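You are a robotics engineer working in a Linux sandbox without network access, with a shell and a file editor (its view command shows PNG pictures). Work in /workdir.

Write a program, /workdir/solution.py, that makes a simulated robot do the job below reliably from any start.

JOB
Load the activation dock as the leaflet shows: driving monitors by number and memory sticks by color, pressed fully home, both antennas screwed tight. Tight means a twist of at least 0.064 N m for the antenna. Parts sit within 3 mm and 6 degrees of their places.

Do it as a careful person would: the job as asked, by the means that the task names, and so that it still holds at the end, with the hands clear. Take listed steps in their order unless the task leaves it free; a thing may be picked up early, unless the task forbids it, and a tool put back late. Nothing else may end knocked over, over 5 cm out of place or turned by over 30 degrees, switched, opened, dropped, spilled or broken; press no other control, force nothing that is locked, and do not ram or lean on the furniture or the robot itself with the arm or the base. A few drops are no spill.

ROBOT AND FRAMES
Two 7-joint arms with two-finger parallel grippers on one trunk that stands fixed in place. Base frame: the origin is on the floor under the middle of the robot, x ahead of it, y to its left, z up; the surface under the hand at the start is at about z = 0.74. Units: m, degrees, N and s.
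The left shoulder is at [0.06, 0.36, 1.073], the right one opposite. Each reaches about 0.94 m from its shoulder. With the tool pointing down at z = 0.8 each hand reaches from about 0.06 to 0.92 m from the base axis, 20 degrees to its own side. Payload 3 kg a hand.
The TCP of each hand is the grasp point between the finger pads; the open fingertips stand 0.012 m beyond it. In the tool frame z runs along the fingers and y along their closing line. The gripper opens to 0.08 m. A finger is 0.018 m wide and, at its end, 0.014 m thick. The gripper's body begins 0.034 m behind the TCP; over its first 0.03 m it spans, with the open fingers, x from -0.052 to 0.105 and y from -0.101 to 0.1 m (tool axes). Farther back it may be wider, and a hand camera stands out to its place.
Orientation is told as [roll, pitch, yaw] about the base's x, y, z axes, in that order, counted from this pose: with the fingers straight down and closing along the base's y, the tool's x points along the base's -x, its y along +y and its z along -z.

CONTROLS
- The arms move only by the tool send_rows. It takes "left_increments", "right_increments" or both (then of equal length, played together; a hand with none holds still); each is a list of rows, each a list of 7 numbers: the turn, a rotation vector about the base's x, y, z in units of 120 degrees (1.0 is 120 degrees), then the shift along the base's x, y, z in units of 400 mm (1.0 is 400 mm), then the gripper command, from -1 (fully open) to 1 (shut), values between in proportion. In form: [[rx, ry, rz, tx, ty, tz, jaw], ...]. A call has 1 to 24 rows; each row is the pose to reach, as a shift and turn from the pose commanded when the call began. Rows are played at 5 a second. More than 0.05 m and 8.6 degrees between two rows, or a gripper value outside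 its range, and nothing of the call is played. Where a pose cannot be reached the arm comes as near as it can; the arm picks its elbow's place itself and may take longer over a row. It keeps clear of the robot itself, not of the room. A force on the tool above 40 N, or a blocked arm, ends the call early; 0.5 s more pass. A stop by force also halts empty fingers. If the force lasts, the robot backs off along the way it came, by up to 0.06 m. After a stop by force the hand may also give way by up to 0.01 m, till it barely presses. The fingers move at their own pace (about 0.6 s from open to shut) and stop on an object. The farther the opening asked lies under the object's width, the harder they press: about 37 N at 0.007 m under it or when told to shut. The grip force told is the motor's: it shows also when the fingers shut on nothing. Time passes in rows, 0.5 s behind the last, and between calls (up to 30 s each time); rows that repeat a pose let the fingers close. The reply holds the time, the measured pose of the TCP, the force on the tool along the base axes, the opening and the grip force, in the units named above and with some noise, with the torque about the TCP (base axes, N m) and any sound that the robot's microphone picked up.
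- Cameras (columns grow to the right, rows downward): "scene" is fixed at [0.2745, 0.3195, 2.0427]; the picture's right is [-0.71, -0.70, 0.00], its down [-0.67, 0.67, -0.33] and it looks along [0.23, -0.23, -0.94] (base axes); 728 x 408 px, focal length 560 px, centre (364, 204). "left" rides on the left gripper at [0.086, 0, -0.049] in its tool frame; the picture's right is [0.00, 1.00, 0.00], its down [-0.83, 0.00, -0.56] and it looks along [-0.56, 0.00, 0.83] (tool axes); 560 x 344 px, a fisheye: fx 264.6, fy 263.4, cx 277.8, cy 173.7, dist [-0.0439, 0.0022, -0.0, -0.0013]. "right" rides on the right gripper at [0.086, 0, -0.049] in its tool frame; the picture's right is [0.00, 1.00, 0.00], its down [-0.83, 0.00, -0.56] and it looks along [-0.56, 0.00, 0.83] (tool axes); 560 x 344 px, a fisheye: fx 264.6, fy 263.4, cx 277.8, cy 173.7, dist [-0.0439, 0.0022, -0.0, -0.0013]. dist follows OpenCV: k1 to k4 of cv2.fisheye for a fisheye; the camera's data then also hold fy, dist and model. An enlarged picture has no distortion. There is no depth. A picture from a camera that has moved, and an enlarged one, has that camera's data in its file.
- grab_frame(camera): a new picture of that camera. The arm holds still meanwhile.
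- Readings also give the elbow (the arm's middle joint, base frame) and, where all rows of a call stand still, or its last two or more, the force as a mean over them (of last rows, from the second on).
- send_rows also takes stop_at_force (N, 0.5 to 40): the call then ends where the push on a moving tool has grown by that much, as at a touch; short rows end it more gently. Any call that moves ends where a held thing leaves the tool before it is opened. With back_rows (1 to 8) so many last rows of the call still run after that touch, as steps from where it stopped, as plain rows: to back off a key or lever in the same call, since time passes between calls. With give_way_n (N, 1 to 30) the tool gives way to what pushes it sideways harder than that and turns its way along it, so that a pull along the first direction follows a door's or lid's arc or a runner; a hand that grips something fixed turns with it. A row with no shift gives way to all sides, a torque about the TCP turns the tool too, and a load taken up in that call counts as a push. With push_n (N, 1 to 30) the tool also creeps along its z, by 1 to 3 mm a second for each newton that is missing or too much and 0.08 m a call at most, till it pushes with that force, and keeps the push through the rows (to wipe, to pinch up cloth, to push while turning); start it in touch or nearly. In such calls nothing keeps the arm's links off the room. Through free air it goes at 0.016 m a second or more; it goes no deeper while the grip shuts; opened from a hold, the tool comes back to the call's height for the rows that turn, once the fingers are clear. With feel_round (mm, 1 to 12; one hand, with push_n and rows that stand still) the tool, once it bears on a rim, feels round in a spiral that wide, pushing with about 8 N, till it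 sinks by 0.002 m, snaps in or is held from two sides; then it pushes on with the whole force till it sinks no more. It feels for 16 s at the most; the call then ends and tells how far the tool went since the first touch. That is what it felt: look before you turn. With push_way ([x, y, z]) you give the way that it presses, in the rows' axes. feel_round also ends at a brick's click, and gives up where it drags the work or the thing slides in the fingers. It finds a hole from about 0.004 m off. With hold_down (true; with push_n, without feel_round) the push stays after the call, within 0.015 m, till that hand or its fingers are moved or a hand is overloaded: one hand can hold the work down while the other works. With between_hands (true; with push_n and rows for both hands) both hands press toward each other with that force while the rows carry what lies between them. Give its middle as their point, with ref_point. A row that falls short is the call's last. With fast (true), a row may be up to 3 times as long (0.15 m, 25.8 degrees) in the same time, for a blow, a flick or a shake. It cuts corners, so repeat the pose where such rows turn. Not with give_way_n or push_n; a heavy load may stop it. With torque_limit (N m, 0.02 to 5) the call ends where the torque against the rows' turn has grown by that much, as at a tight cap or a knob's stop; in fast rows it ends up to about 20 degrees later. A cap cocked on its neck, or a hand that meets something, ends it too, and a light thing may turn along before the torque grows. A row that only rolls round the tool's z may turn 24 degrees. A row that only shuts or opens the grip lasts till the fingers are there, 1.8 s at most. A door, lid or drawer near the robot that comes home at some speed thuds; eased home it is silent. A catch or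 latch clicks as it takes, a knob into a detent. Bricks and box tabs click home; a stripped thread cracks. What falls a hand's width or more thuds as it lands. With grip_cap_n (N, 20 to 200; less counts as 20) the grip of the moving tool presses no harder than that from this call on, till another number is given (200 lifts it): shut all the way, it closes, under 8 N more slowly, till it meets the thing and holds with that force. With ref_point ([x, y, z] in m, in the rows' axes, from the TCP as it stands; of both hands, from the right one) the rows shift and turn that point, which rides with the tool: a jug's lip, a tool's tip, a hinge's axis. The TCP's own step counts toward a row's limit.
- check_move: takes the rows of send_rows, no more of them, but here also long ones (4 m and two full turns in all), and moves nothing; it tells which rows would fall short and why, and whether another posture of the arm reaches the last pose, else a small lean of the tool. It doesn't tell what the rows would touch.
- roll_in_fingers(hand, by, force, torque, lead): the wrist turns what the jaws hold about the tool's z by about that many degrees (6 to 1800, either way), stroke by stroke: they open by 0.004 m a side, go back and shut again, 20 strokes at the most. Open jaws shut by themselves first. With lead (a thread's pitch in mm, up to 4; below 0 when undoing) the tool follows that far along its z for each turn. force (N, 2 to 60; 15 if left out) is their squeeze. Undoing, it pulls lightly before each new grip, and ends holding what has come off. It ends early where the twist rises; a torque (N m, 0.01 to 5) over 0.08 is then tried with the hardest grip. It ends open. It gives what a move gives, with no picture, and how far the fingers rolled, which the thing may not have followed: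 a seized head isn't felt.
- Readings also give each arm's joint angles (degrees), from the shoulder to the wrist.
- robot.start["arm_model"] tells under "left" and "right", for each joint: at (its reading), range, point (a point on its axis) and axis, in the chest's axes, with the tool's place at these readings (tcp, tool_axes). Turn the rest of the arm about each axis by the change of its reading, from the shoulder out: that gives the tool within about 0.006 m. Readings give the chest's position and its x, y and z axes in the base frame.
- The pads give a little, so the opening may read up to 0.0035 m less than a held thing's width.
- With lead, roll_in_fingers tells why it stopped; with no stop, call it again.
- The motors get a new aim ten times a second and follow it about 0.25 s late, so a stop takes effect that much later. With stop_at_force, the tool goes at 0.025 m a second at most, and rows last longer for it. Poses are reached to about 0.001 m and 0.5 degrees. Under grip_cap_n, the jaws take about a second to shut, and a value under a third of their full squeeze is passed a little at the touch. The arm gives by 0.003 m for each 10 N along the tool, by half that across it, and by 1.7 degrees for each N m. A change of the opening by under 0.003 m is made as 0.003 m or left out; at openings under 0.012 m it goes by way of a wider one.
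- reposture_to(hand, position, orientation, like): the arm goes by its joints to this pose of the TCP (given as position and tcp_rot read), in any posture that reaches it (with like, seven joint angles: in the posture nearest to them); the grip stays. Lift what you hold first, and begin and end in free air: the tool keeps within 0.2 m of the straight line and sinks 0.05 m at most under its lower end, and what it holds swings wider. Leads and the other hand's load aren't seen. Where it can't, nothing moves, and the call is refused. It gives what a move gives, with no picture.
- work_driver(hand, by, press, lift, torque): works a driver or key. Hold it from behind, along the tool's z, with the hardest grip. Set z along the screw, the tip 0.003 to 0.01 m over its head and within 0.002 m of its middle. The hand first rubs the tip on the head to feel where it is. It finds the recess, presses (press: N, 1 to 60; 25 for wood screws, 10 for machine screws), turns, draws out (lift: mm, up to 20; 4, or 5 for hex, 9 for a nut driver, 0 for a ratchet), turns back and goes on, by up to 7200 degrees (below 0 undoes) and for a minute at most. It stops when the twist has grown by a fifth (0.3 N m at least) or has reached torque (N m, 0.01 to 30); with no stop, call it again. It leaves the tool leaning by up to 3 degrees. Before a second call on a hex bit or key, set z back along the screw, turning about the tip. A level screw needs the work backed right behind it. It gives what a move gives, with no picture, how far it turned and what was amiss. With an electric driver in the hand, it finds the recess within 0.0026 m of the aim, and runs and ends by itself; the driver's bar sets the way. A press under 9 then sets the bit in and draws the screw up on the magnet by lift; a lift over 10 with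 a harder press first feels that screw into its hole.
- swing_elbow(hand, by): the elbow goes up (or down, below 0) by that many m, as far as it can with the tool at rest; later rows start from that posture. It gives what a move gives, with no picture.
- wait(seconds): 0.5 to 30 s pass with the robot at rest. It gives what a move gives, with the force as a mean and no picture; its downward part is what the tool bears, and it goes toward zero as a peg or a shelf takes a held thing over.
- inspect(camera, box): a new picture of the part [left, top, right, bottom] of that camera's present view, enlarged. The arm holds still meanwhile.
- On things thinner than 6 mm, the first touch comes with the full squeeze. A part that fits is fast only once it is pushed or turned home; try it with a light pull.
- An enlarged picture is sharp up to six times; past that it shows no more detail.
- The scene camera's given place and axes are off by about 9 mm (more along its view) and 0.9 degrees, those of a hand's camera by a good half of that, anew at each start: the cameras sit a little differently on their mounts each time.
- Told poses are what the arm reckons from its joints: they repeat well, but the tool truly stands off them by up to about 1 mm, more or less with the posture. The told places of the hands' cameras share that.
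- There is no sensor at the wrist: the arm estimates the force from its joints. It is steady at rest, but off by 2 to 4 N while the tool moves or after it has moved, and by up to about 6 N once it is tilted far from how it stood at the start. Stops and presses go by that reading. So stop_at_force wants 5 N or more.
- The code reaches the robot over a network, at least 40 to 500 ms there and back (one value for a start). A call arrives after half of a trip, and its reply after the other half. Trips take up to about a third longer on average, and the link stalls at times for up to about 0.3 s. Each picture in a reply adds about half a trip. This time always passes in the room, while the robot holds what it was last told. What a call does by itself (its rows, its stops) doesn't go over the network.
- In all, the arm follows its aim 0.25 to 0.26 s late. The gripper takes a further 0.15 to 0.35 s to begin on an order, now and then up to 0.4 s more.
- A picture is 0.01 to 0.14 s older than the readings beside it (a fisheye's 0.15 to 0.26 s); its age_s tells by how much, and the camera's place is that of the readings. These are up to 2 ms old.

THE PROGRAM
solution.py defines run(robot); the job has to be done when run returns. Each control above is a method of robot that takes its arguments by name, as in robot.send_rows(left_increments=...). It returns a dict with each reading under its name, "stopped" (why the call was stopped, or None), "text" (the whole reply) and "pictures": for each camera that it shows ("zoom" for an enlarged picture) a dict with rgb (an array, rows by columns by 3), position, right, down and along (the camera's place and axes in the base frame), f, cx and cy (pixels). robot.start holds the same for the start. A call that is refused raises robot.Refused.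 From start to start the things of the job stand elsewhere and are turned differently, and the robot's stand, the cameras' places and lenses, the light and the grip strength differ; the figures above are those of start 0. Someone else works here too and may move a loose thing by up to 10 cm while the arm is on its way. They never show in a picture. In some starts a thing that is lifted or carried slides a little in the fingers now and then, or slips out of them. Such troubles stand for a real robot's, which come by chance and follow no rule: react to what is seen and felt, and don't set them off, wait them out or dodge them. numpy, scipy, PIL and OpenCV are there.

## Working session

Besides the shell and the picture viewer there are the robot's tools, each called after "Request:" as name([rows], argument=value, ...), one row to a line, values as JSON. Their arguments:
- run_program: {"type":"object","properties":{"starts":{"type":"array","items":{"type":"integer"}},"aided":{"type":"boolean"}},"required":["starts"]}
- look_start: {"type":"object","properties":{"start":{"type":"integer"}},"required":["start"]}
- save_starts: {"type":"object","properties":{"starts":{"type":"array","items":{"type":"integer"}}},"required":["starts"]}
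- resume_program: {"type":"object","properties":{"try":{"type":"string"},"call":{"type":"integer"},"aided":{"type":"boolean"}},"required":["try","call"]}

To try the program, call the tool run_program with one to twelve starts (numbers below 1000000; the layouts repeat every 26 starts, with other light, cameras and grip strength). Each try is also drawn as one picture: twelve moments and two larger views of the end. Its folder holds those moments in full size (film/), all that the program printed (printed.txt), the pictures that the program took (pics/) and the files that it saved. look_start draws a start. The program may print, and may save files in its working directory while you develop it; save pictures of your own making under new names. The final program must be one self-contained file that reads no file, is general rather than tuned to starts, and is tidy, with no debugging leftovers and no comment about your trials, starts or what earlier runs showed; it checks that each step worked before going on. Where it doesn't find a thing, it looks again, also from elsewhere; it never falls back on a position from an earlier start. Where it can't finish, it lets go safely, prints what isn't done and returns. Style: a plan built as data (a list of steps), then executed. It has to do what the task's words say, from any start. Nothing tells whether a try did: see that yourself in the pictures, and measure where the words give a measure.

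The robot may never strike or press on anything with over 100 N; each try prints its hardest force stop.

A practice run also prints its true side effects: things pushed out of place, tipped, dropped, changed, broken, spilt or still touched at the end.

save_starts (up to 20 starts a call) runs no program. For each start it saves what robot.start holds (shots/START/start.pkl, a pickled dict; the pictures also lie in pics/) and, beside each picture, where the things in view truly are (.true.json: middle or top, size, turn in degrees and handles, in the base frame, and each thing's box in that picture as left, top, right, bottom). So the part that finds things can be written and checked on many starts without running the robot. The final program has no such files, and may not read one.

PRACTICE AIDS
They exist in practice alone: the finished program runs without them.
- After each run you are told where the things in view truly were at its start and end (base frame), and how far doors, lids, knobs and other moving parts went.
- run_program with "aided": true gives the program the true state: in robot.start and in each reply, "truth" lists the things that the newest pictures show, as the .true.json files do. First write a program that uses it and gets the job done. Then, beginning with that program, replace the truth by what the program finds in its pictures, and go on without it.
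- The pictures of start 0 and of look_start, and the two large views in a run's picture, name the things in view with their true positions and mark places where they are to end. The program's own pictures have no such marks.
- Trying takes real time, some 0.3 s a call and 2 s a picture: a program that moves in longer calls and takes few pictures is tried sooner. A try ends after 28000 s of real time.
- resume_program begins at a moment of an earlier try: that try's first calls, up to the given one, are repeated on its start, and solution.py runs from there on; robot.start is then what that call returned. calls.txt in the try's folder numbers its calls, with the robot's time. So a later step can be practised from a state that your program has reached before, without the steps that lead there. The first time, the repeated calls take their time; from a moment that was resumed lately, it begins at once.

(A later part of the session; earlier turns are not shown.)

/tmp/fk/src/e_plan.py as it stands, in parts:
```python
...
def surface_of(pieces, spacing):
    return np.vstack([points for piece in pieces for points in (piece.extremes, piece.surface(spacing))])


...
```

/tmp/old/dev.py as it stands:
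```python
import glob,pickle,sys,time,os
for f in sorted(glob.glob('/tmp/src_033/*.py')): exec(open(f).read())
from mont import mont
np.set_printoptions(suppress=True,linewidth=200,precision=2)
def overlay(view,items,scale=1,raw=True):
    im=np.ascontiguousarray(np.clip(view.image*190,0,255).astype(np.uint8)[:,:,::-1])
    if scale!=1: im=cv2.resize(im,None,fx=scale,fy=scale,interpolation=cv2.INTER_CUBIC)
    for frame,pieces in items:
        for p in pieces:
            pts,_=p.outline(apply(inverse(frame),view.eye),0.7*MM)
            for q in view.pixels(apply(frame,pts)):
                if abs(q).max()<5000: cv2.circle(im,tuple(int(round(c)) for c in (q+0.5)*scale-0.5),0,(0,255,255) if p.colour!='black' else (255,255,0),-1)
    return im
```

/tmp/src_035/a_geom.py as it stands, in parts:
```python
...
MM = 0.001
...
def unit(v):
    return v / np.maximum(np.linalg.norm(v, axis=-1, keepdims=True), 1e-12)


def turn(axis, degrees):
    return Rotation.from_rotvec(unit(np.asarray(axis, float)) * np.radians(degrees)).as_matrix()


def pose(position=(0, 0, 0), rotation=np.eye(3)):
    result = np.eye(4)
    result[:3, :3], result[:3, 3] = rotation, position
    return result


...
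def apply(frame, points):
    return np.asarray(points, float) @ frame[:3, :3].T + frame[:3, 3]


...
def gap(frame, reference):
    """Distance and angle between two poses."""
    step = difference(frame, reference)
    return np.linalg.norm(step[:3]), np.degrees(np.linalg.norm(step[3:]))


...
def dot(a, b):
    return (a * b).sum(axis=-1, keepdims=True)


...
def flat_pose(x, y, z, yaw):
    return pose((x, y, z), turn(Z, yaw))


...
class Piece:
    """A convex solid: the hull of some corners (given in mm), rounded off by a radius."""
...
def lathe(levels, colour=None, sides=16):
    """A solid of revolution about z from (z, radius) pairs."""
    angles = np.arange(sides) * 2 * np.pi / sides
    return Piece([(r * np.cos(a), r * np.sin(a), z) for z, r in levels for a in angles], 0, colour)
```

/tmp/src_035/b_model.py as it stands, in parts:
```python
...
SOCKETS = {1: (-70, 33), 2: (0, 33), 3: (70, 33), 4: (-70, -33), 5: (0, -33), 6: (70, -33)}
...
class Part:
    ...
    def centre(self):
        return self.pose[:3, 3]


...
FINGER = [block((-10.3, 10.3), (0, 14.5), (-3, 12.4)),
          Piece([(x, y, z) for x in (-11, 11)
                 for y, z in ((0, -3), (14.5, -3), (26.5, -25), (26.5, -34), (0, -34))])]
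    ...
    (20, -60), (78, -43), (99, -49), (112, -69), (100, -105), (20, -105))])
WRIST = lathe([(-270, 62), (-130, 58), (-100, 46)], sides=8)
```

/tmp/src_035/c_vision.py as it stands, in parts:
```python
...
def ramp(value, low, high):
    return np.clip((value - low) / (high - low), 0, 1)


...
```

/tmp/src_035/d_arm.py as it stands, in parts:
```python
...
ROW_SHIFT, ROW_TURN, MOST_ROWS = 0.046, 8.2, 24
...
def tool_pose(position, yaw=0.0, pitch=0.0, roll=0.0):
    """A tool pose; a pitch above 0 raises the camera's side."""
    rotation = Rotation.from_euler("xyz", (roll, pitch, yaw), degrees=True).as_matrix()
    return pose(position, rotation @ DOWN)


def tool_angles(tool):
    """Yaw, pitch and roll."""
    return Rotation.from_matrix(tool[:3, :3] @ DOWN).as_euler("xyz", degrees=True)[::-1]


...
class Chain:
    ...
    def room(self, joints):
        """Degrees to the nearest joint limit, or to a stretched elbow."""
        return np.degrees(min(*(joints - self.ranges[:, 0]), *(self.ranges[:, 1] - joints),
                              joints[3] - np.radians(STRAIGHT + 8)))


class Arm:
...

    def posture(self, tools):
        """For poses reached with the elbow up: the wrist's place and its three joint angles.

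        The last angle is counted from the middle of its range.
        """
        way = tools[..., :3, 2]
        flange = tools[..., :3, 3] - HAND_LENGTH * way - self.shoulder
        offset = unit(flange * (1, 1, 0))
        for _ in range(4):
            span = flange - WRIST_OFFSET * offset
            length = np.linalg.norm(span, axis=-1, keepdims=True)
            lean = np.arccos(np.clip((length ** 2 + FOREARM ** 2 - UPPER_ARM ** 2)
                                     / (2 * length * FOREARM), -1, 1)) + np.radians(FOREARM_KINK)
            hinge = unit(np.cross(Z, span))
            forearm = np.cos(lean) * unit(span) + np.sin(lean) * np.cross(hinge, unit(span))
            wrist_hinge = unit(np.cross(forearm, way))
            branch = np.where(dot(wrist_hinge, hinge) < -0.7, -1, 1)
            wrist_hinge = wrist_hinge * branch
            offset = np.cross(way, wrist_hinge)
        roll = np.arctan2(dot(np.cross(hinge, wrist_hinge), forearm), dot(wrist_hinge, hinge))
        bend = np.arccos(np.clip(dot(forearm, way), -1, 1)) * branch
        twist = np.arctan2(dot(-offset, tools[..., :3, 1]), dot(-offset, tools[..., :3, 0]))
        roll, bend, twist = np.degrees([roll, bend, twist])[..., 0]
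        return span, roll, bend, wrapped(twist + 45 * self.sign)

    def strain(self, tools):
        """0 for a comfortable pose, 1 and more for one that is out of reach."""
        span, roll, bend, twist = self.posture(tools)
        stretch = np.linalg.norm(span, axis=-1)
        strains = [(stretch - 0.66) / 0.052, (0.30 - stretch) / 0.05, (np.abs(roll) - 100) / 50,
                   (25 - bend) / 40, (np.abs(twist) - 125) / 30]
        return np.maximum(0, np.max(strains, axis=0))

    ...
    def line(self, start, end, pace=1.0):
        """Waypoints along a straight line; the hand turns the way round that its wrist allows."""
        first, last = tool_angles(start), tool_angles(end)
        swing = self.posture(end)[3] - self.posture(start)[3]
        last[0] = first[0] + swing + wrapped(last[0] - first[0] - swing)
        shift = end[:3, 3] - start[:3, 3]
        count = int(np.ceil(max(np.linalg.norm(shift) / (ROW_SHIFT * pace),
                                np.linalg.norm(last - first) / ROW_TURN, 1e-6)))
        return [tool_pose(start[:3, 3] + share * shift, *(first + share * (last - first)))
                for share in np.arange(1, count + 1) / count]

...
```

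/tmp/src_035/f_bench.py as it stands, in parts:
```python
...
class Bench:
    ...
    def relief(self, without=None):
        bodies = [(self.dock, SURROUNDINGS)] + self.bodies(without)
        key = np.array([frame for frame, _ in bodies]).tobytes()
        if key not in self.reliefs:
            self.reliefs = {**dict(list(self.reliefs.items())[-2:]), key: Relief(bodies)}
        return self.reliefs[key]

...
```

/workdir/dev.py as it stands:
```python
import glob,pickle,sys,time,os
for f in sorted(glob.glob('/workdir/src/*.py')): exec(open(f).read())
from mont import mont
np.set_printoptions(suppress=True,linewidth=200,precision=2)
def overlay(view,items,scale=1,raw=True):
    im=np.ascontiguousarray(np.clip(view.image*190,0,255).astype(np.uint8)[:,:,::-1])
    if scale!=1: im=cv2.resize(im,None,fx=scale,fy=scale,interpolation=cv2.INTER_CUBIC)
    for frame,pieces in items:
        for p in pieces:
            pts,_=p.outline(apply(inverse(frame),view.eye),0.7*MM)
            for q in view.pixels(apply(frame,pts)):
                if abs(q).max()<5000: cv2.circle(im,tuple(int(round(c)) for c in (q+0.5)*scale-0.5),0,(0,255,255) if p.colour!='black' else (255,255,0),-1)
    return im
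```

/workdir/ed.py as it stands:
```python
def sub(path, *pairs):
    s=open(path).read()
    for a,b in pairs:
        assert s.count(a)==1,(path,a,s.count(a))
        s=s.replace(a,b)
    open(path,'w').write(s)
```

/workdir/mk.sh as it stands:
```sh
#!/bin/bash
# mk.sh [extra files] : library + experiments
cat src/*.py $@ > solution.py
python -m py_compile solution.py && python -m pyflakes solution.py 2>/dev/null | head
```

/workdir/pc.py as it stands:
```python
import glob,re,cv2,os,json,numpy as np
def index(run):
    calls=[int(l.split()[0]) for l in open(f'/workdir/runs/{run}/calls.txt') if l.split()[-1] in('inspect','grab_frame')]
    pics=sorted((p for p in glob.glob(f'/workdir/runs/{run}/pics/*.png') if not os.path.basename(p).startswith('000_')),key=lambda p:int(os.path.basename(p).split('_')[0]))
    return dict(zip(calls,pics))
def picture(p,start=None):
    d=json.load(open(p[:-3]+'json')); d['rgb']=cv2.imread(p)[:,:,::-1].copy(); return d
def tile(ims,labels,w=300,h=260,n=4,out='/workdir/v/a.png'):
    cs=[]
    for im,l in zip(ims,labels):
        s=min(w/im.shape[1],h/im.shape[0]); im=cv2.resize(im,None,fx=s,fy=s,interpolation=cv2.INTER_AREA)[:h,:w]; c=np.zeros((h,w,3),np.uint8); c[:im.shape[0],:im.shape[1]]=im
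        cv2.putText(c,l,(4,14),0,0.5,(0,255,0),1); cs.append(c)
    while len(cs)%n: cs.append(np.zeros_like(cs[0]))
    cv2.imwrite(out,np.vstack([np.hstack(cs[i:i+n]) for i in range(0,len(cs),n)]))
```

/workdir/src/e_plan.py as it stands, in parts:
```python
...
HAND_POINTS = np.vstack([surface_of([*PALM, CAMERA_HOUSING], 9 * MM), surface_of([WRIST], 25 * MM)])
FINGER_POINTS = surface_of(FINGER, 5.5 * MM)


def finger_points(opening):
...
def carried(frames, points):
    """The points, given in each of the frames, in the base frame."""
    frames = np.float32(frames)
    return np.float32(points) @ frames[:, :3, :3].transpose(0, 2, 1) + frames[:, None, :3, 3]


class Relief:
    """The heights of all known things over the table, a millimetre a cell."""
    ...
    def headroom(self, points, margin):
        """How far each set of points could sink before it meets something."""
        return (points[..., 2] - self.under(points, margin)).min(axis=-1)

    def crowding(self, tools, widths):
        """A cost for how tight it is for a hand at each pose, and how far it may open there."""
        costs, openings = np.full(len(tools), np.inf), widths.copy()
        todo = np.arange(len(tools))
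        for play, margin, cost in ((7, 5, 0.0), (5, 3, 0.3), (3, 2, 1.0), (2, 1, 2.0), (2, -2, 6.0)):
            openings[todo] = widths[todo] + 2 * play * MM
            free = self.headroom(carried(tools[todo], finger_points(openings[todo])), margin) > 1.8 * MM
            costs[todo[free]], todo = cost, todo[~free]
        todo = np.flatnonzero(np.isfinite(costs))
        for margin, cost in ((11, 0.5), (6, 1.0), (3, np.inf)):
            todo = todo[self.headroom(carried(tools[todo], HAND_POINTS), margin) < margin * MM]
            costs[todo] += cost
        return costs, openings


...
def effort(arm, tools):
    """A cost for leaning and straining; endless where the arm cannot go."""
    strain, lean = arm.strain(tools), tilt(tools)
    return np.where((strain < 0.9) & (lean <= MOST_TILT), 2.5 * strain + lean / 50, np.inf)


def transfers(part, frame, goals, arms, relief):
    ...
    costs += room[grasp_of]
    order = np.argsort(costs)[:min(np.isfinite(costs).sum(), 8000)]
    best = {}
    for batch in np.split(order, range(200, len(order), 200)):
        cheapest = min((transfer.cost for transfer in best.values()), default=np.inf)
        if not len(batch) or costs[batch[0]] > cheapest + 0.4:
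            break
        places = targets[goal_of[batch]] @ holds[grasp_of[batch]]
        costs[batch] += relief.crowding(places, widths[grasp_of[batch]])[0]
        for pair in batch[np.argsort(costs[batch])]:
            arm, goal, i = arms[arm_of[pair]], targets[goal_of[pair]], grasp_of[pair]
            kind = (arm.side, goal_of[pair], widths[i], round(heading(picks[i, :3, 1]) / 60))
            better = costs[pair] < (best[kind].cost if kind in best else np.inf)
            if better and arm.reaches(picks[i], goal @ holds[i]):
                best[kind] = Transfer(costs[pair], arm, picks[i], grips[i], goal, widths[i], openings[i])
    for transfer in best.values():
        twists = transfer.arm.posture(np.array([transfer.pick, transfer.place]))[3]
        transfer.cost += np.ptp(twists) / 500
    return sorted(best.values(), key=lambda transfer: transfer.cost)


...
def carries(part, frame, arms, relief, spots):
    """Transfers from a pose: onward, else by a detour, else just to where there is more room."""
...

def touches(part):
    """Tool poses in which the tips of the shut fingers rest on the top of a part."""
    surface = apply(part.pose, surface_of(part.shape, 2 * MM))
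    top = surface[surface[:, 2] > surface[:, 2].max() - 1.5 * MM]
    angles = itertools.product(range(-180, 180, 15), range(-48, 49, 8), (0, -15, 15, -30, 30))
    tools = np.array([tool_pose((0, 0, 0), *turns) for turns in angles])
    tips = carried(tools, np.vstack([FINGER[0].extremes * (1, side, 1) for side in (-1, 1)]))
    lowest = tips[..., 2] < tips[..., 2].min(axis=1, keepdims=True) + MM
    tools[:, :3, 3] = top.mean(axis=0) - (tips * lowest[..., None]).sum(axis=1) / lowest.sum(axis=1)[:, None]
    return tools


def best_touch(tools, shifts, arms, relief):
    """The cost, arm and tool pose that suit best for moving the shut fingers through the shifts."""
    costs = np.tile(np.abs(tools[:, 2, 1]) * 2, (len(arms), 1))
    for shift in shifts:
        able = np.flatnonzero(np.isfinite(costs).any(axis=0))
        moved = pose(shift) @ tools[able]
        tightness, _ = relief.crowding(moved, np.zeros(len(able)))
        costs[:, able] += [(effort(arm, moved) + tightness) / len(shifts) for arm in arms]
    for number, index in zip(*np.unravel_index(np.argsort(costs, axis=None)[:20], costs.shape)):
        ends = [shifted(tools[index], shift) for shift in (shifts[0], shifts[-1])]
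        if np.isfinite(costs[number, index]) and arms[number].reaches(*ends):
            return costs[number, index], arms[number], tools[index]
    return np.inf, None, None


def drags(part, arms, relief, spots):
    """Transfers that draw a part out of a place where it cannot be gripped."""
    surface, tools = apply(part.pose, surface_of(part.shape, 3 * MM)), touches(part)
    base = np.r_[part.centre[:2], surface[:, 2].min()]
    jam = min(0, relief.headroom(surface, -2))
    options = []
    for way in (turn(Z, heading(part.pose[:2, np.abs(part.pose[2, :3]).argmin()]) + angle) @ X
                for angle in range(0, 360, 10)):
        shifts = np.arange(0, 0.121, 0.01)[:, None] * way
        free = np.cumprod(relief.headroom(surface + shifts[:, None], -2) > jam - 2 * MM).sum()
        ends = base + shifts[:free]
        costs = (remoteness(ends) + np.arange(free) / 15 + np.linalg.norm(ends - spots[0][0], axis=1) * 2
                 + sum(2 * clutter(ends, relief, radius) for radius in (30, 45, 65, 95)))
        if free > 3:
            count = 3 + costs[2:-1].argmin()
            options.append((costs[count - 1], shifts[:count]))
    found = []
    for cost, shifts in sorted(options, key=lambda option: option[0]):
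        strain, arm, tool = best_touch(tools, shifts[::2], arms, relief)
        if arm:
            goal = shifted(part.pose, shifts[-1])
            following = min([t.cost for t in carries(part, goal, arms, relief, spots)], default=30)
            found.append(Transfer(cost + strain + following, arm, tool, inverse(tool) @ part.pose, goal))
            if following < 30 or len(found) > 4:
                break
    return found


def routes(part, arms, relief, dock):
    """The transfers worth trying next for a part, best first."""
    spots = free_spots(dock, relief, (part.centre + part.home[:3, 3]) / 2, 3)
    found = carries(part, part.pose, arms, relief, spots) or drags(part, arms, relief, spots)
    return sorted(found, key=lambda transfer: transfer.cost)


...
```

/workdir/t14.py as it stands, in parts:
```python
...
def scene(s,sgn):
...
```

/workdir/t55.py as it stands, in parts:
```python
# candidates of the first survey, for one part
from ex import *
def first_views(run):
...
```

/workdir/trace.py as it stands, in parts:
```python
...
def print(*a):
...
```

View /workdir/v/a.png

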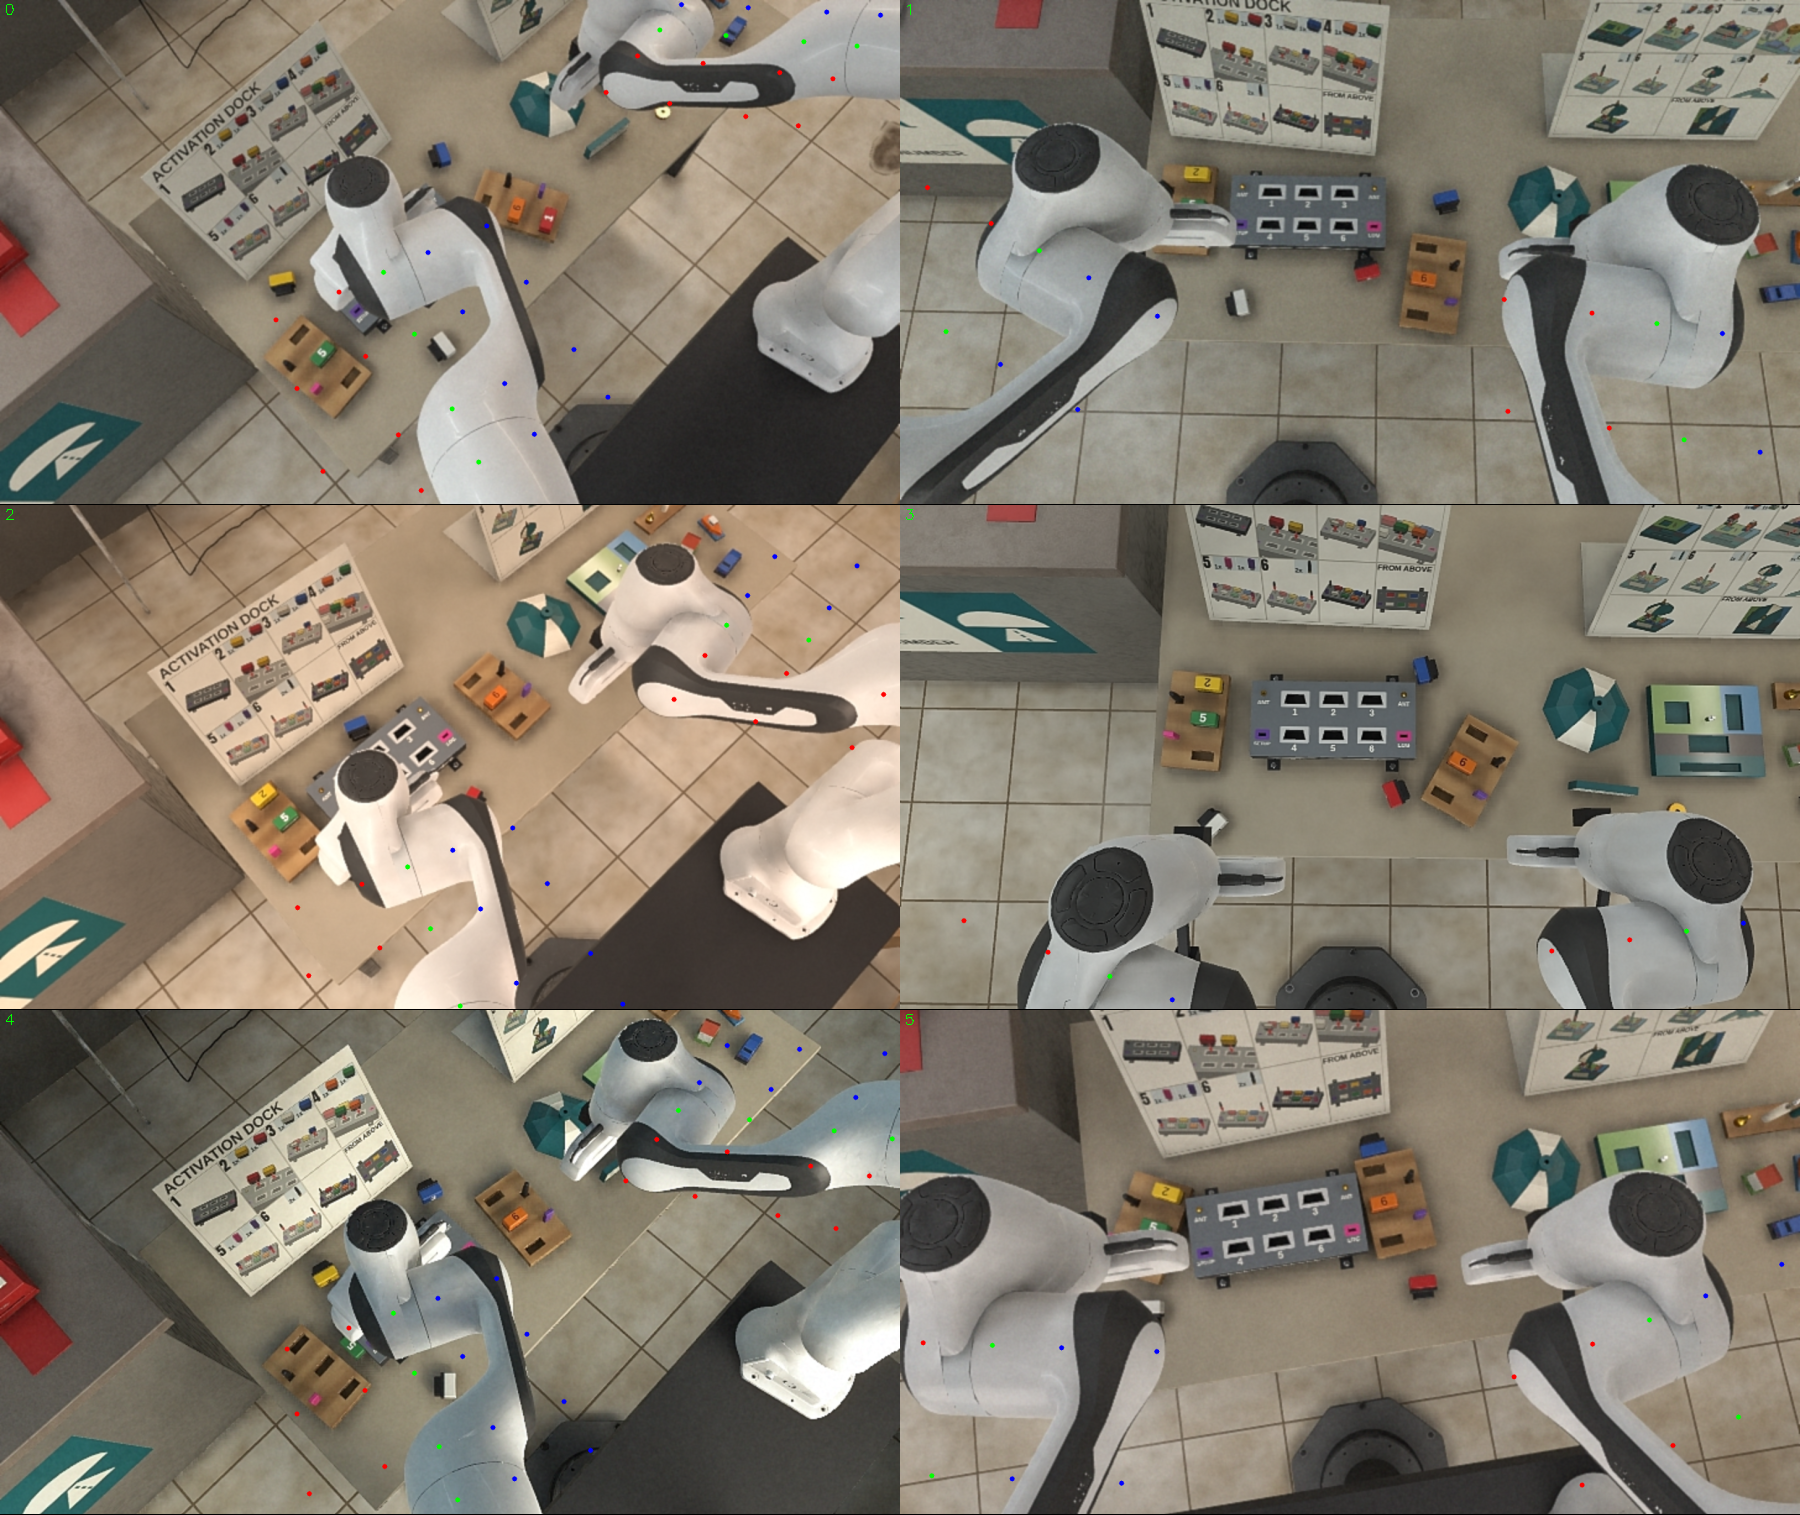

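```bash
cd /workdir && cp -r src /tmp/src_036 && python - <<'E'
from ed import sub
sub('src/b_model.py',('''WRIST = lathe([(-270, 62), (-130, 58), (-100, 46)], sides=8)
''','''WRIST = lathe([(-270, 62), (-130, 58), (-100, 46)], sides=8)

# The forearm, from the middle of the wrist: z runs along it, y towards its side plate.
FOREARM_SHAPE = [Piece([(x, y, z) for z, half, plate in ((50, 20, 115), (20, 50, 130), (-20, 50, 130),
                                                         (-200, 55, 100), (-300, 58, 58))
                        for x, y in ((-half, -45), (half, -45), (0, -60), (0, plate),
                                     (-half, plate - 25), (half, plate - 25))])]
'''))
sub('src/d_arm.py',('''    def posture(self, tools):
        """For poses reached with the elbow up: the wrist's place and its three joint angles.

        The last angle is counted from the middle of its range.
        """
        way = tools[..., :3, 2]
''','''    def wrist(self, tools):
        """For poses reached with the elbow up: the wrist's place, the forearm's way and their hinge."""
        way = tools[..., :3, 2]
'''),('''            branch = np.where(dot(wrist_hinge, hinge) < -0.7, -1, 1)
            wrist_hinge = wrist_hinge * branch
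            offset = np.cross(way, wrist_hinge)
        roll = np.arctan2(dot(np.cross(hinge, wrist_hinge), forearm), dot(wrist_hinge, hinge))
        bend = np.arccos(np.clip(dot(forearm, way), -1, 1)) * branch
''','''            wrist_hinge *= np.where(dot(wrist_hinge, hinge) < -0.7, -1, 1)
            offset = np.cross(way, wrist_hinge)
        return span, forearm, wrist_hinge

    def forearm_poses(self, tools):
        span, forearm, wrist_hinge = self.wrist(tools)
        plate, frames = -self.sign * wrist_hinge, tools.copy()
        frames[..., :3, :] = np.stack([np.cross(plate, forearm), plate, forearm, self.shoulder + span], -1)
        return frames

    def posture(self, tools):
        """The wrist's place and its three joint angles, the last counted from the middle of its range."""
        span, forearm, wrist_hinge = self.wrist(tools)
        way, hinge = tools[..., :3, 2], unit(np.cross(Z, span))
        offset = np.cross(way, wrist_hinge)
        roll = np.arctan2(dot(np.cross(hinge, wrist_hinge), forearm), dot(wrist_hinge, hinge))
        bend = np.arctan2(dot(np.cross(forearm, way), wrist_hinge), dot(forearm, way))
'''),('''        shift = end[:3, 3] - start[:3, 3]
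        count = int(np.ceil(max(np.linalg.norm(shift) / (ROW_SHIFT * pace),
                                np.linalg.norm(last - first) / ROW_TURN, 1e-6)))
''','''        shift, (yaw, pitch, roll) = end[:3, 3] - start[:3, 3], np.abs(last - first)
        count = int(np.ceil(max(np.linalg.norm(shift) / (ROW_SHIFT * pace),
                                np.hypot(yaw + roll, pitch) / ROW_TURN, 1e-6)))
'''))
sub('src/e_plan.py',('''FINGER_POINTS = surface_of(FINGER, 5.5 * MM)
''','''FINGER_POINTS = surface_of(FINGER, 5.5 * MM)
FOREARM_POINTS = surface_of(FOREARM_SHAPE, 16 * MM)
'''),('''    def crowding(self, tools, widths):''','''    def forearm_room(self, arm, tools):
        return self.headroom(carried(arm.forearm_poses(np.array(tools)), FOREARM_POINTS), 11)

    def crowding(self, tools, widths):'''))
E
./mk.sh; cat > t66.py <<'E'
from t14 import *
print(len(FOREARM_POINTS))
dock,fixed,parts=scene(20,1); rel=Relief(fixed+[(q.pose,q.shape) for q in parts])
for p,a in (([921.5,224.7,785.7],[-164.5,49.3,15.8]),([929.4,201.8,788.],[-164.4,48.8,15.5]),([927.1,202.1,797.9],[-165.3,48.3,14.8]),([927.3,202.4,782.1],[-165.2,47.9,14.8])):
    t=tool_pose(np.array(p)/1000,*a); print(rel.forearm_room(arms[0],[t])*1000, arms[0].forearm_poses(t)[:3,3].round(3), np.array(arms[0].posture(t)[1:]).round(), arms[0].strain(t))
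for sgn in (1,):
  for s in map(int,sys.argv[1:]):
    dock,fixed,parts=scene(s,sgn); out=[]
    for p in parts:
        for k in range(4):
            rel=Relief(fixed+[(q.pose,q.shape) for q in parts if q is not p])
            R=routes(p,arms,rel,dock)
            if not R: out.append('NONE'); break
            t=R[0]; room=rel.forearm_room(t.arm,[t.pick,t.place])*1000; p.pose=t.goal
            if room.min()<70: out.append(f"{p.name[0]}{room.round().astype(int)}")
            if np.linalg.norm(t.goal[:3,3]-p.home[:3,3])<1e-4: break
        p.pose=p.home
    print(s,*out,flush=True)
E
(timeout 560 python t66.py $(seq 0 12) > /tmp/p1.txt 2>&1 &) ; timeout 560 python t66.py $(seq 13 25) > /tmp/p2.txt 2>&1; sleep 10; cat /tmp/p1.txt; tail -n +6 /tmp/p2.txt
```

```text
948
[-26.95] [0.71 0.24 0.85] [ -34.   -7. -153.] 0.9222870510340632
[-58.62] [0.71 0.22 0.85] [105.   6. -12.] 0.8615329585062619
[-45.19] [0.71 0.22 0.86] [107.   6. -11.] 0.762365463645086
[-57.73] [0.71 0.22 0.85] [100.   5. -17.] 0.8513049607501583
0
1
2
3
4
5
6
7 m[ 16 159]
13 m[ 43 167]
14
15
16
17
18
19
20
21
```

```bash
cd /workdir && python - <<'E'
from ed import sub
sub('src/e_plan.py',('''FOREARM_POINTS = surface_of(FOREARM_SHAPE, 16 * MM)
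''','''FOREARM_POINTS = surface_of(FOREARM_SHAPE, 25 * MM)
'''),('''    def forearm_room(self, arm, tools):
        return self.headroom(carried(arm.forearm_poses(np.array(tools)), FOREARM_POINTS), 11)
''','''    def grazing(self, arm, tools):
        """A cost for how low an arm's forearm lies over things at each pose; endless if too low."""
        room = self.headroom(carried(arm.forearm_poses(tools), FOREARM_POINTS), 11)
        return np.where(room > 12 * MM, 3 * ramp(room, 50 * MM, 0), np.inf)
'''),('''        costs[batch] += relief.crowding(places, widths[grasp_of[batch]])[0]
''','''        costs[batch] += relief.crowding(places, widths[grasp_of[batch]])[0]
        for number, arm in enumerate(arms):
            own = (arm_of[batch] == number) & np.isfinite(costs[batch])
            costs[batch[own]] += (relief.grazing(arm, picks[grasp_of[batch[own]]])
                                  + relief.grazing(arm, places[own]))
'''),('''        costs[:, able] += [(effort(arm, moved) + tightness) / len(shifts) for arm in arms]
''','''        costs[:, able] += [(effort(arm, moved) + tightness + relief.grazing(arm, moved)) / len(shifts)
                           for arm in arms]
'''))
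E
./mk.sh; cat t38.py; cat > t67.py <<'E'
from t14 import *
dock,fixed,parts=scene(20,1)
M=[p for p in parts if p.number]
p=min(M,key=lambda p:np.linalg.norm(p.centre[:2]-(0.842,0.207)))
p.home=dock@pose((*np.array(SOCKETS[2])*MM,8*MM))
for sg in (1,-1):
  p.pose=flat_pose(0.925,0.211,0.752,126)@pose(rotation=turn(X,sg*90))
  for k in range(7):
    t0=time.time()
    rel=Relief(fixed+[(q.pose,q.shape) for q in parts if q is not p]); R=routes(p,arms,rel,dock)
    if not R: print('NONE'); break
    t=R[0]; print(sg,t.arm.side,round(t.cost,1),t.width,tool_angles(t.pick).round(),(t.goal[:3,3]*1000).round(),np.array(t.arm.posture(t.pick)[1:]).round(),rel.grazing(t.arm,np.array([t.pick,t.place])),'%.0fs'%(time.time()-t0)); p.pose=t.goal
    if gap(t.goal,p.home)[0]<1e-3: break
E
python t67.py
```

```text
# monitors moved by up to 10 cm, or upside down: can the planner get them home?
from t30 import *
seed=int(sys.argv[1]); mode=sys.argv[2]; rng=np.random.default_rng(seed); n=bad=0
for s in range(26):
    dock,fixed,parts=scene(s,1 if seed%2 else -1)
    for i,p in enumerate(parts[:6]):
        if p.centre[2]>0.765 and mode=='m' or mode=='u' and i!=(s+seed)%6: continue
        p0=p.pose; others=[(q.home if j<i else q.pose,q.shape) for j,q in enumerate(parts) if q is not p]; rel=Relief(fixed+others)
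        for k in range(3000):
            if mode=='m':
                f=shifted(p0,turn(Z,rng.uniform(0,360))@X*rng.uniform(0.05,0.1))
            else:
                u=rng.random(); f=pose(p0[:3,3]*u+(1-u)*p.home[:3,3]+rng.normal(0,0.03,3),turn(Z,rng.uniform(0,360))@turn(X,180)); f[2,3]=rel.under(f[:3,3],0)+0.02
                if f[2,3]>0.7945: continue
            if rel.headroom(apply(f,surface_of(p.shape,3*MM)),3)>-1*MM and f[0,3]>dock[0,3]-0.23 and f[1,3]<dock[1,3]+0.31: break
        p.pose=f; t0=time.time(); o=solve(p,rel,dock); n+=1; fail=o[-1]=='NONE' or len(o)==6; bad+=fail
        if fail or len(sys.argv)>3: print(s,p.name,(f[:3,3]*1000).round().astype(int),(apply(inverse(dock),f[:3,3])*1000).round().astype(int),'up',f[2,:3].round(),'>'.join(o),'%.0fs'%(time.time()-t0),flush=True)
        if fail: pickle.dump((dock,fixed,others,p,f),open(f'/tmp/no_{mode}{seed}_{s}_{i}.pkl','wb'))
        p.pose=p0
print(bad,'of',n)
NONE
-1 left 19.1 0.0 [-180.   40.    0.] [908. 222. 752.] [  22.   14. -108.] [0.97 0.5 ] 11s
-1 left 12.6 0.046 [-144.   56.   -0.] [ 574. -110.  760.] [ 78.  41. -27.] [0.87 0.  ] 8s
-1 right 1.5 0.046 [120.   8.   0.] [757. -10. 782.] [-18.  26.  32.] [0. 0.] 1s
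```

```bash
cd /workdir && python - <<'E'
from ed import sub
sub('src/e_plan.py',('''def touches(part):
    """Tool poses in which the tips of the shut fingers rest on the top of a part."""
    surface = apply(part.pose, surface_of(part.shape, 2 * MM))
    top = surface[surface[:, 2] > surface[:, 2].max() - 1.5 * MM]
''','''def touches(part, share=1.0):
    """Tool poses in which the shut fingers rest amid the top of a part, or amid the nearest share of it."""
    surface = apply(part.pose, surface_of(part.shape, 2 * MM))
    top = surface[surface[:, 2] > surface[:, 2].max() - 1.5 * MM]
    top = top[top[:, 0] <= np.quantile(top[:, 0], share)]
'''),('''def drags(part, arms, relief, spots):
    """Transfers that draw a part out of a place where it cannot be gripped."""
    surface, tools = apply(part.pose, surface_of(part.shape, 3 * MM)), touches(part)
''','''def drags(part, tools, arms, relief, spots):
    """Transfers that draw a part out of a place where it cannot be gripped, by one of the touches."""
    surface = apply(part.pose, surface_of(part.shape, 3 * MM))
'''),('''    found = carries(part, part.pose, arms, relief, spots) or drags(part, arms, relief, spots)
''','''    found = (carries(part, part.pose, arms, relief, spots) or drags(part, touches(part), arms, relief, spots)
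             or drags(part, touches(part, 0.3), arms, relief, spots))
'''))
E
./mk.sh; awk 'length>110' src/*.py; python t67.py; cat t30.py | head -30
```

```text
1 left 35.6 0.0 [-180.   32.    0.] [905. 209. 752.] [  12.   23. -116.] [0. 0.] 22s
1 left 20.2 0.0 [-180.   32.    0.] [885. 210. 752.] [  14.   22. -114.] [0. 0.] 12s
1 left 15.2 0.046 [-144.   28.    0.] [ 574. -110.  752.] [ 32.  42. -64.] [0. 0.] 14s
1 right 6.7 0.046 [ 60. -32.   0.] [ 574. -110.  760.] [95. 17. 79.] [0. 0.] 1s
1 right 1.7 0.046 [150.  -8.   0.] [757. -10. 782.] [12. 33. 90.] [0. 0.] 1s
-1 left 19.1 0.0 [-180.   40.    0.] [908. 222. 752.] [  22.   14. -108.] [0.97 0.5 ] 12s
-1 left 12.6 0.046 [-144.   56.   -0.] [ 574. -110.  760.] [ 78.  41. -27.] [0.87 0.  ] 7s
-1 right 1.5 0.046 [120.   8.   0.] [757. -10. 782.] [-18.  26.  32.] [0. 0.] 1s
# dropped parts: can the planner get them home?
from t14 import *
from fake import Rob
def drop(rng,dock,fixed,others,p,near,sd):
    rel=Relief(fixed+others)
    for k in range(4000):
        att=[turn(X,90),turn(X,-90),turn(X,90),turn(Y,90),np.eye(3)][rng.integers(5 if p.number else 4 if not p.round else 2)]
        f=pose(near+rng.normal(0,sd+k*2e-5,3),turn(Z,rng.uniform(0,360))@att); pts=apply(f,surface_of(p.shape,3*MM))
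        base=rel.under(f[:3,3],0); f[2,3]+=base-pts[:,2].min(); pts=apply(f,surface_of(p.shape,3*MM))
        if base<0.7745 and rel.headroom(pts,1)>-0.2*MM and f[0,3]>dock[0,3]-0.25 and f[1,3]<dock[1,3]+0.33: return f
def solve(p,rel,dock):
    o=[]
    for k in range(6):
        R=routes(p,arms,rel,dock)
        R=[t for t in R[:10] if all(t.arm.elbow_up(shifted(tool, lift * Z)) is not None for tool in (t.pick, t.place) for lift in (0, 0.04))]
        if not R: o.append('NONE'); break
        t=R[0]; a,b=tool_angles(t.pick)[1],tool_angles(t.place)[1]
        o.append(f"{t.arm.side[0]}{t.cost:.1f}w{t.width*1000:.0f}({a:.0f},{b:.0f})"); p.pose=t.goal
        if np.linalg.norm(t.goal[:3,3]-p.home[:3,3])<1e-4: break
    return o
if __name__=='__main__':
  seed=int(sys.argv[1]); which=list(map(int,sys.argv[2].split(','))); rng=np.random.default_rng(seed); n=bad=0
  for s in range(26):
    dock,fixed,parts=scene(s,1 if seed%2 else -1)
    for i in which:
        p=parts[i]; p0=p.pose; others=[(q.home if j<i else q.pose,q.shape) for j,q in enumerate(parts) if q is not p]
        u=rng.random(); f=p.pose=drop(rng,dock,fixed,others,p,p0[:3,3]*u+(1-u)*p.home[:3,3],0.025); t0=time.time()
        o=solve(p,Relief(fixed+others),dock); n+=1; fail=o[-1]=='NONE' or len(o)==6; bad+=fail
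        if fail or len(sys.argv)>3: print(s,p.name,(apply(inverse(dock),f[:3,3])*1000).round().astype(int),'dockx%.2f'%dock[0,3],'up',f[2,:3].round(),'>'.join(o),'%.0fs'%(time.time()-t0),flush=True)
        if fail: pickle.dump((dock,fixed,others,p,f),open(f'/tmp/no_{seed}_{s}_{i}.pkl','wb'))
```

```bash
cd /workdir && python -c "
from pc import *
I=index('036_start174')
T={int(l.split()[0]):l.split()[1] for l in open('runs/036_start174/calls.txt')}
ks=[k for k in I if 130<k<400 and 'zoom' in I[k]]
tile([cv2.imread(I[k]) for k in ks],[f'{k} {T[k]}' for k in ks],w=200,h=190,n=9,out='v/b.png')
"
```

```text
(no output)
```

View /workdir/v/b.png

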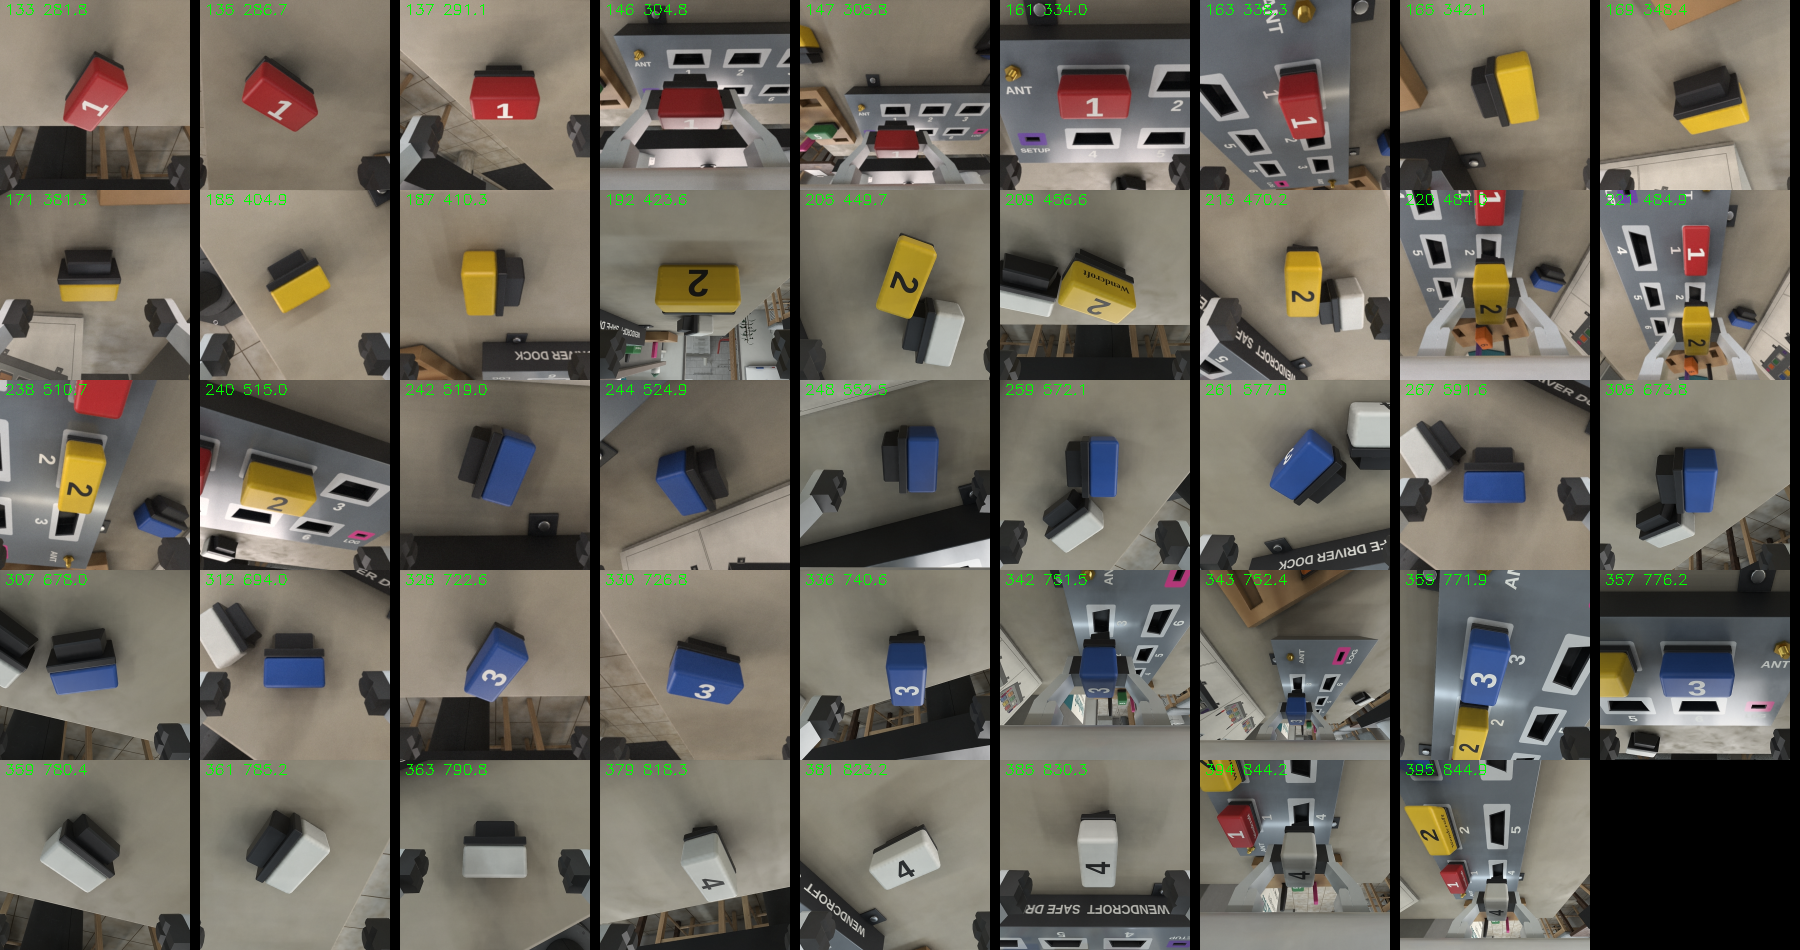

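```bash
cd /workdir && python -c "
from pc import *
F=sorted(glob.glob('runs/036_start174/film/*.png'))[:9]
I=index('036_start174')
T={int(l.split()[0]):l.split()[1] for l in open('runs/036_start174/calls.txt')}
print([(k,T[k],I[k].split('_')[-1][0]) for k in I if k<135])
tile([cv2.imread(f) for f in F],[f.split('/')[-1] for f in F],w=600,h=338,n=3)
"; cat ex.py | head -40; cat t57.py | head -30
```

```text
[(3, '5.2', 's'), (6, '8.6', 'l'), (8, '10.7', 'l'), (9, '11.0', 'z'), (10, '11.3', 'z'), (12, '14.9', 'l'), (13, '15.2', 'z'), (15, '18.9', 'l'), (16, '19.2', 'z'), (18, '21.8', 'l'), (20, '25.5', 'l'), (24, '33.6', 'r'), (26, '35.8', 'r'), (27, '36.1', 'z'), (28, '36.4', 'z'), (30, '39.9', 'r'), (31, '40.2', 'z'), (33, '44.0', 'r'), (34, '44.5', 'z'), (36, '46.8', 'r'), (38, '50.6', 'r'), (40, '83.9', 'z'), (43, '90.8', 'z'), (47, '106.0', 'z'), (63, '133.7', 'z'), (65, '137.9', 'z'), (69, '145.3', 'z'), (82, '166.8', 'l'), (84, '169.8', 'l'), (86, '174.4', 'l'), (88, '179.0', 'l'), (90, '182.2', 'l'), (92, '186.8', 'l'), (96, '195.2', 'r'), (98, '198.2', 'r'), (100, '202.8', 'r'), (102, '207.4', 'r'), (104, '210.7', 'r'), (106, '215.2', 'r'), (108, '231.9', 'z'), (111, '239.1', 'z'), (117, '254.1', 'z'), (133, '281.8', 'z')]
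from dev import *
from pc import *
class Fake: pass
def bench_at(run,n):
    st=pickle.load(open(f'runs/{run}/state_{n}.pkl','rb')); start=pickle.load(open('shots/0/start.pkl','rb'))
    start={**start,'pictures':{s:a.pop('lens') for s,a in zip(('left','right'),st['arms'])}}
    fake=Fake(); fake.start=start; b=Bench(fake,make_parts())
    for a,d in zip(b.arms,st['arms']): a.__dict__.update(d)
    b.dock=st['dock']; b.active={a.side:a for a in b.arms}.get(st['active'])
    b.fixtures={k:(f,DOCK_SHAPE+DOCK_PRINT if k=='dock' else LEAFLET_SHAPE if k=='leaflet' else HOLDER_SHAPE) for k,f in st['fixtures'].items()}
    for p,f,d in zip(b.parts,st['poses'],st['done']):
        p.pose=f; p.home=b.dock@pose(np.array(p.slot)*MM)
        if d: b.done.add(p)
    return b
def view_at(b,path,arm=None,opening=OPEN):
    a=arm or b.active; v=View(picture(path),opening); v.adjust(a.white,a.mount,a.shift); return v
def examines(pattern,name):
    for f in sorted(glob.glob(f'runs/{pattern}/trace.txt')):
        run=f.split('/')[1]
        if run=='022_start7': continue
        I=index(run)
        for l in open(f):
            m=re.match(r'\[\d+ c(\d+)\] examine (\S+ \S+) . a=\S+ \[(.*?)\] err=\[(.*?)\] tilt=(\S+)/(\S+)',l)
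            if m and name in m[2]:
                n=int(m[1]); b=bench_at(run,n); part=next(p for p in b.parts if p.name==m[2])
                ks=sorted(k for k in I if k<=n+1)[-2:]
                yield run,n,b,part,[view_at(b,I[k]) for k in ks],(np.array(m[3].split(),float)-np.array(m[4].split(),float))*MM,float(m[6])
from t55 import *
cases={'029_start125':(518,112),'032_start134':None,'033_start148':(456,125),'034_start156':(491,158),'034_start157':(550,73)}
def fv(run):
    if os.path.exists(f'runs/{run}/tcp.txt'): return first_views(run)
    I=index(run); L=open(f'runs/{run}/trace.txt').read(); b=bench_at(run,int(re.search(r'c(\d+)\] examine',L)[1]))
    P=[I[k] for k in I if k<=38 and ('left' in I[k] or 'right' in I[k])]
    return b,[view_at(b,p,b.arms['right' in p]) for p in P]
def true4(run):
    m=re.search(r'examine monitor 4 . a=0\.[6-9]\d \[(.*?)\]',open(f'runs/{run}/trace.txt').read()); return np.array(m[1].split(),float)*MM
if __name__=='__main__':
  rows=[]
  for run in cases:
    b,views=fv(run); c=true4(run); ims=[]; ls=[]
    for v in views:
        g=plane_grid(pose(c,facing(c-v.eye)),0.048,0.048,0.8*MM); rgb=v.colours(g)*v.shows(g)[...,None]
        ims.append(np.clip(rgb[...,::-1]*190,0,255)); ls.append(np.repeat(likeness(rgb,'white')[...,None],3,2)*255)
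    rows+=[np.hstack(ims),np.hstack(ls)]
  cv2.imwrite('v/a.png',np.vstack(rows))
```

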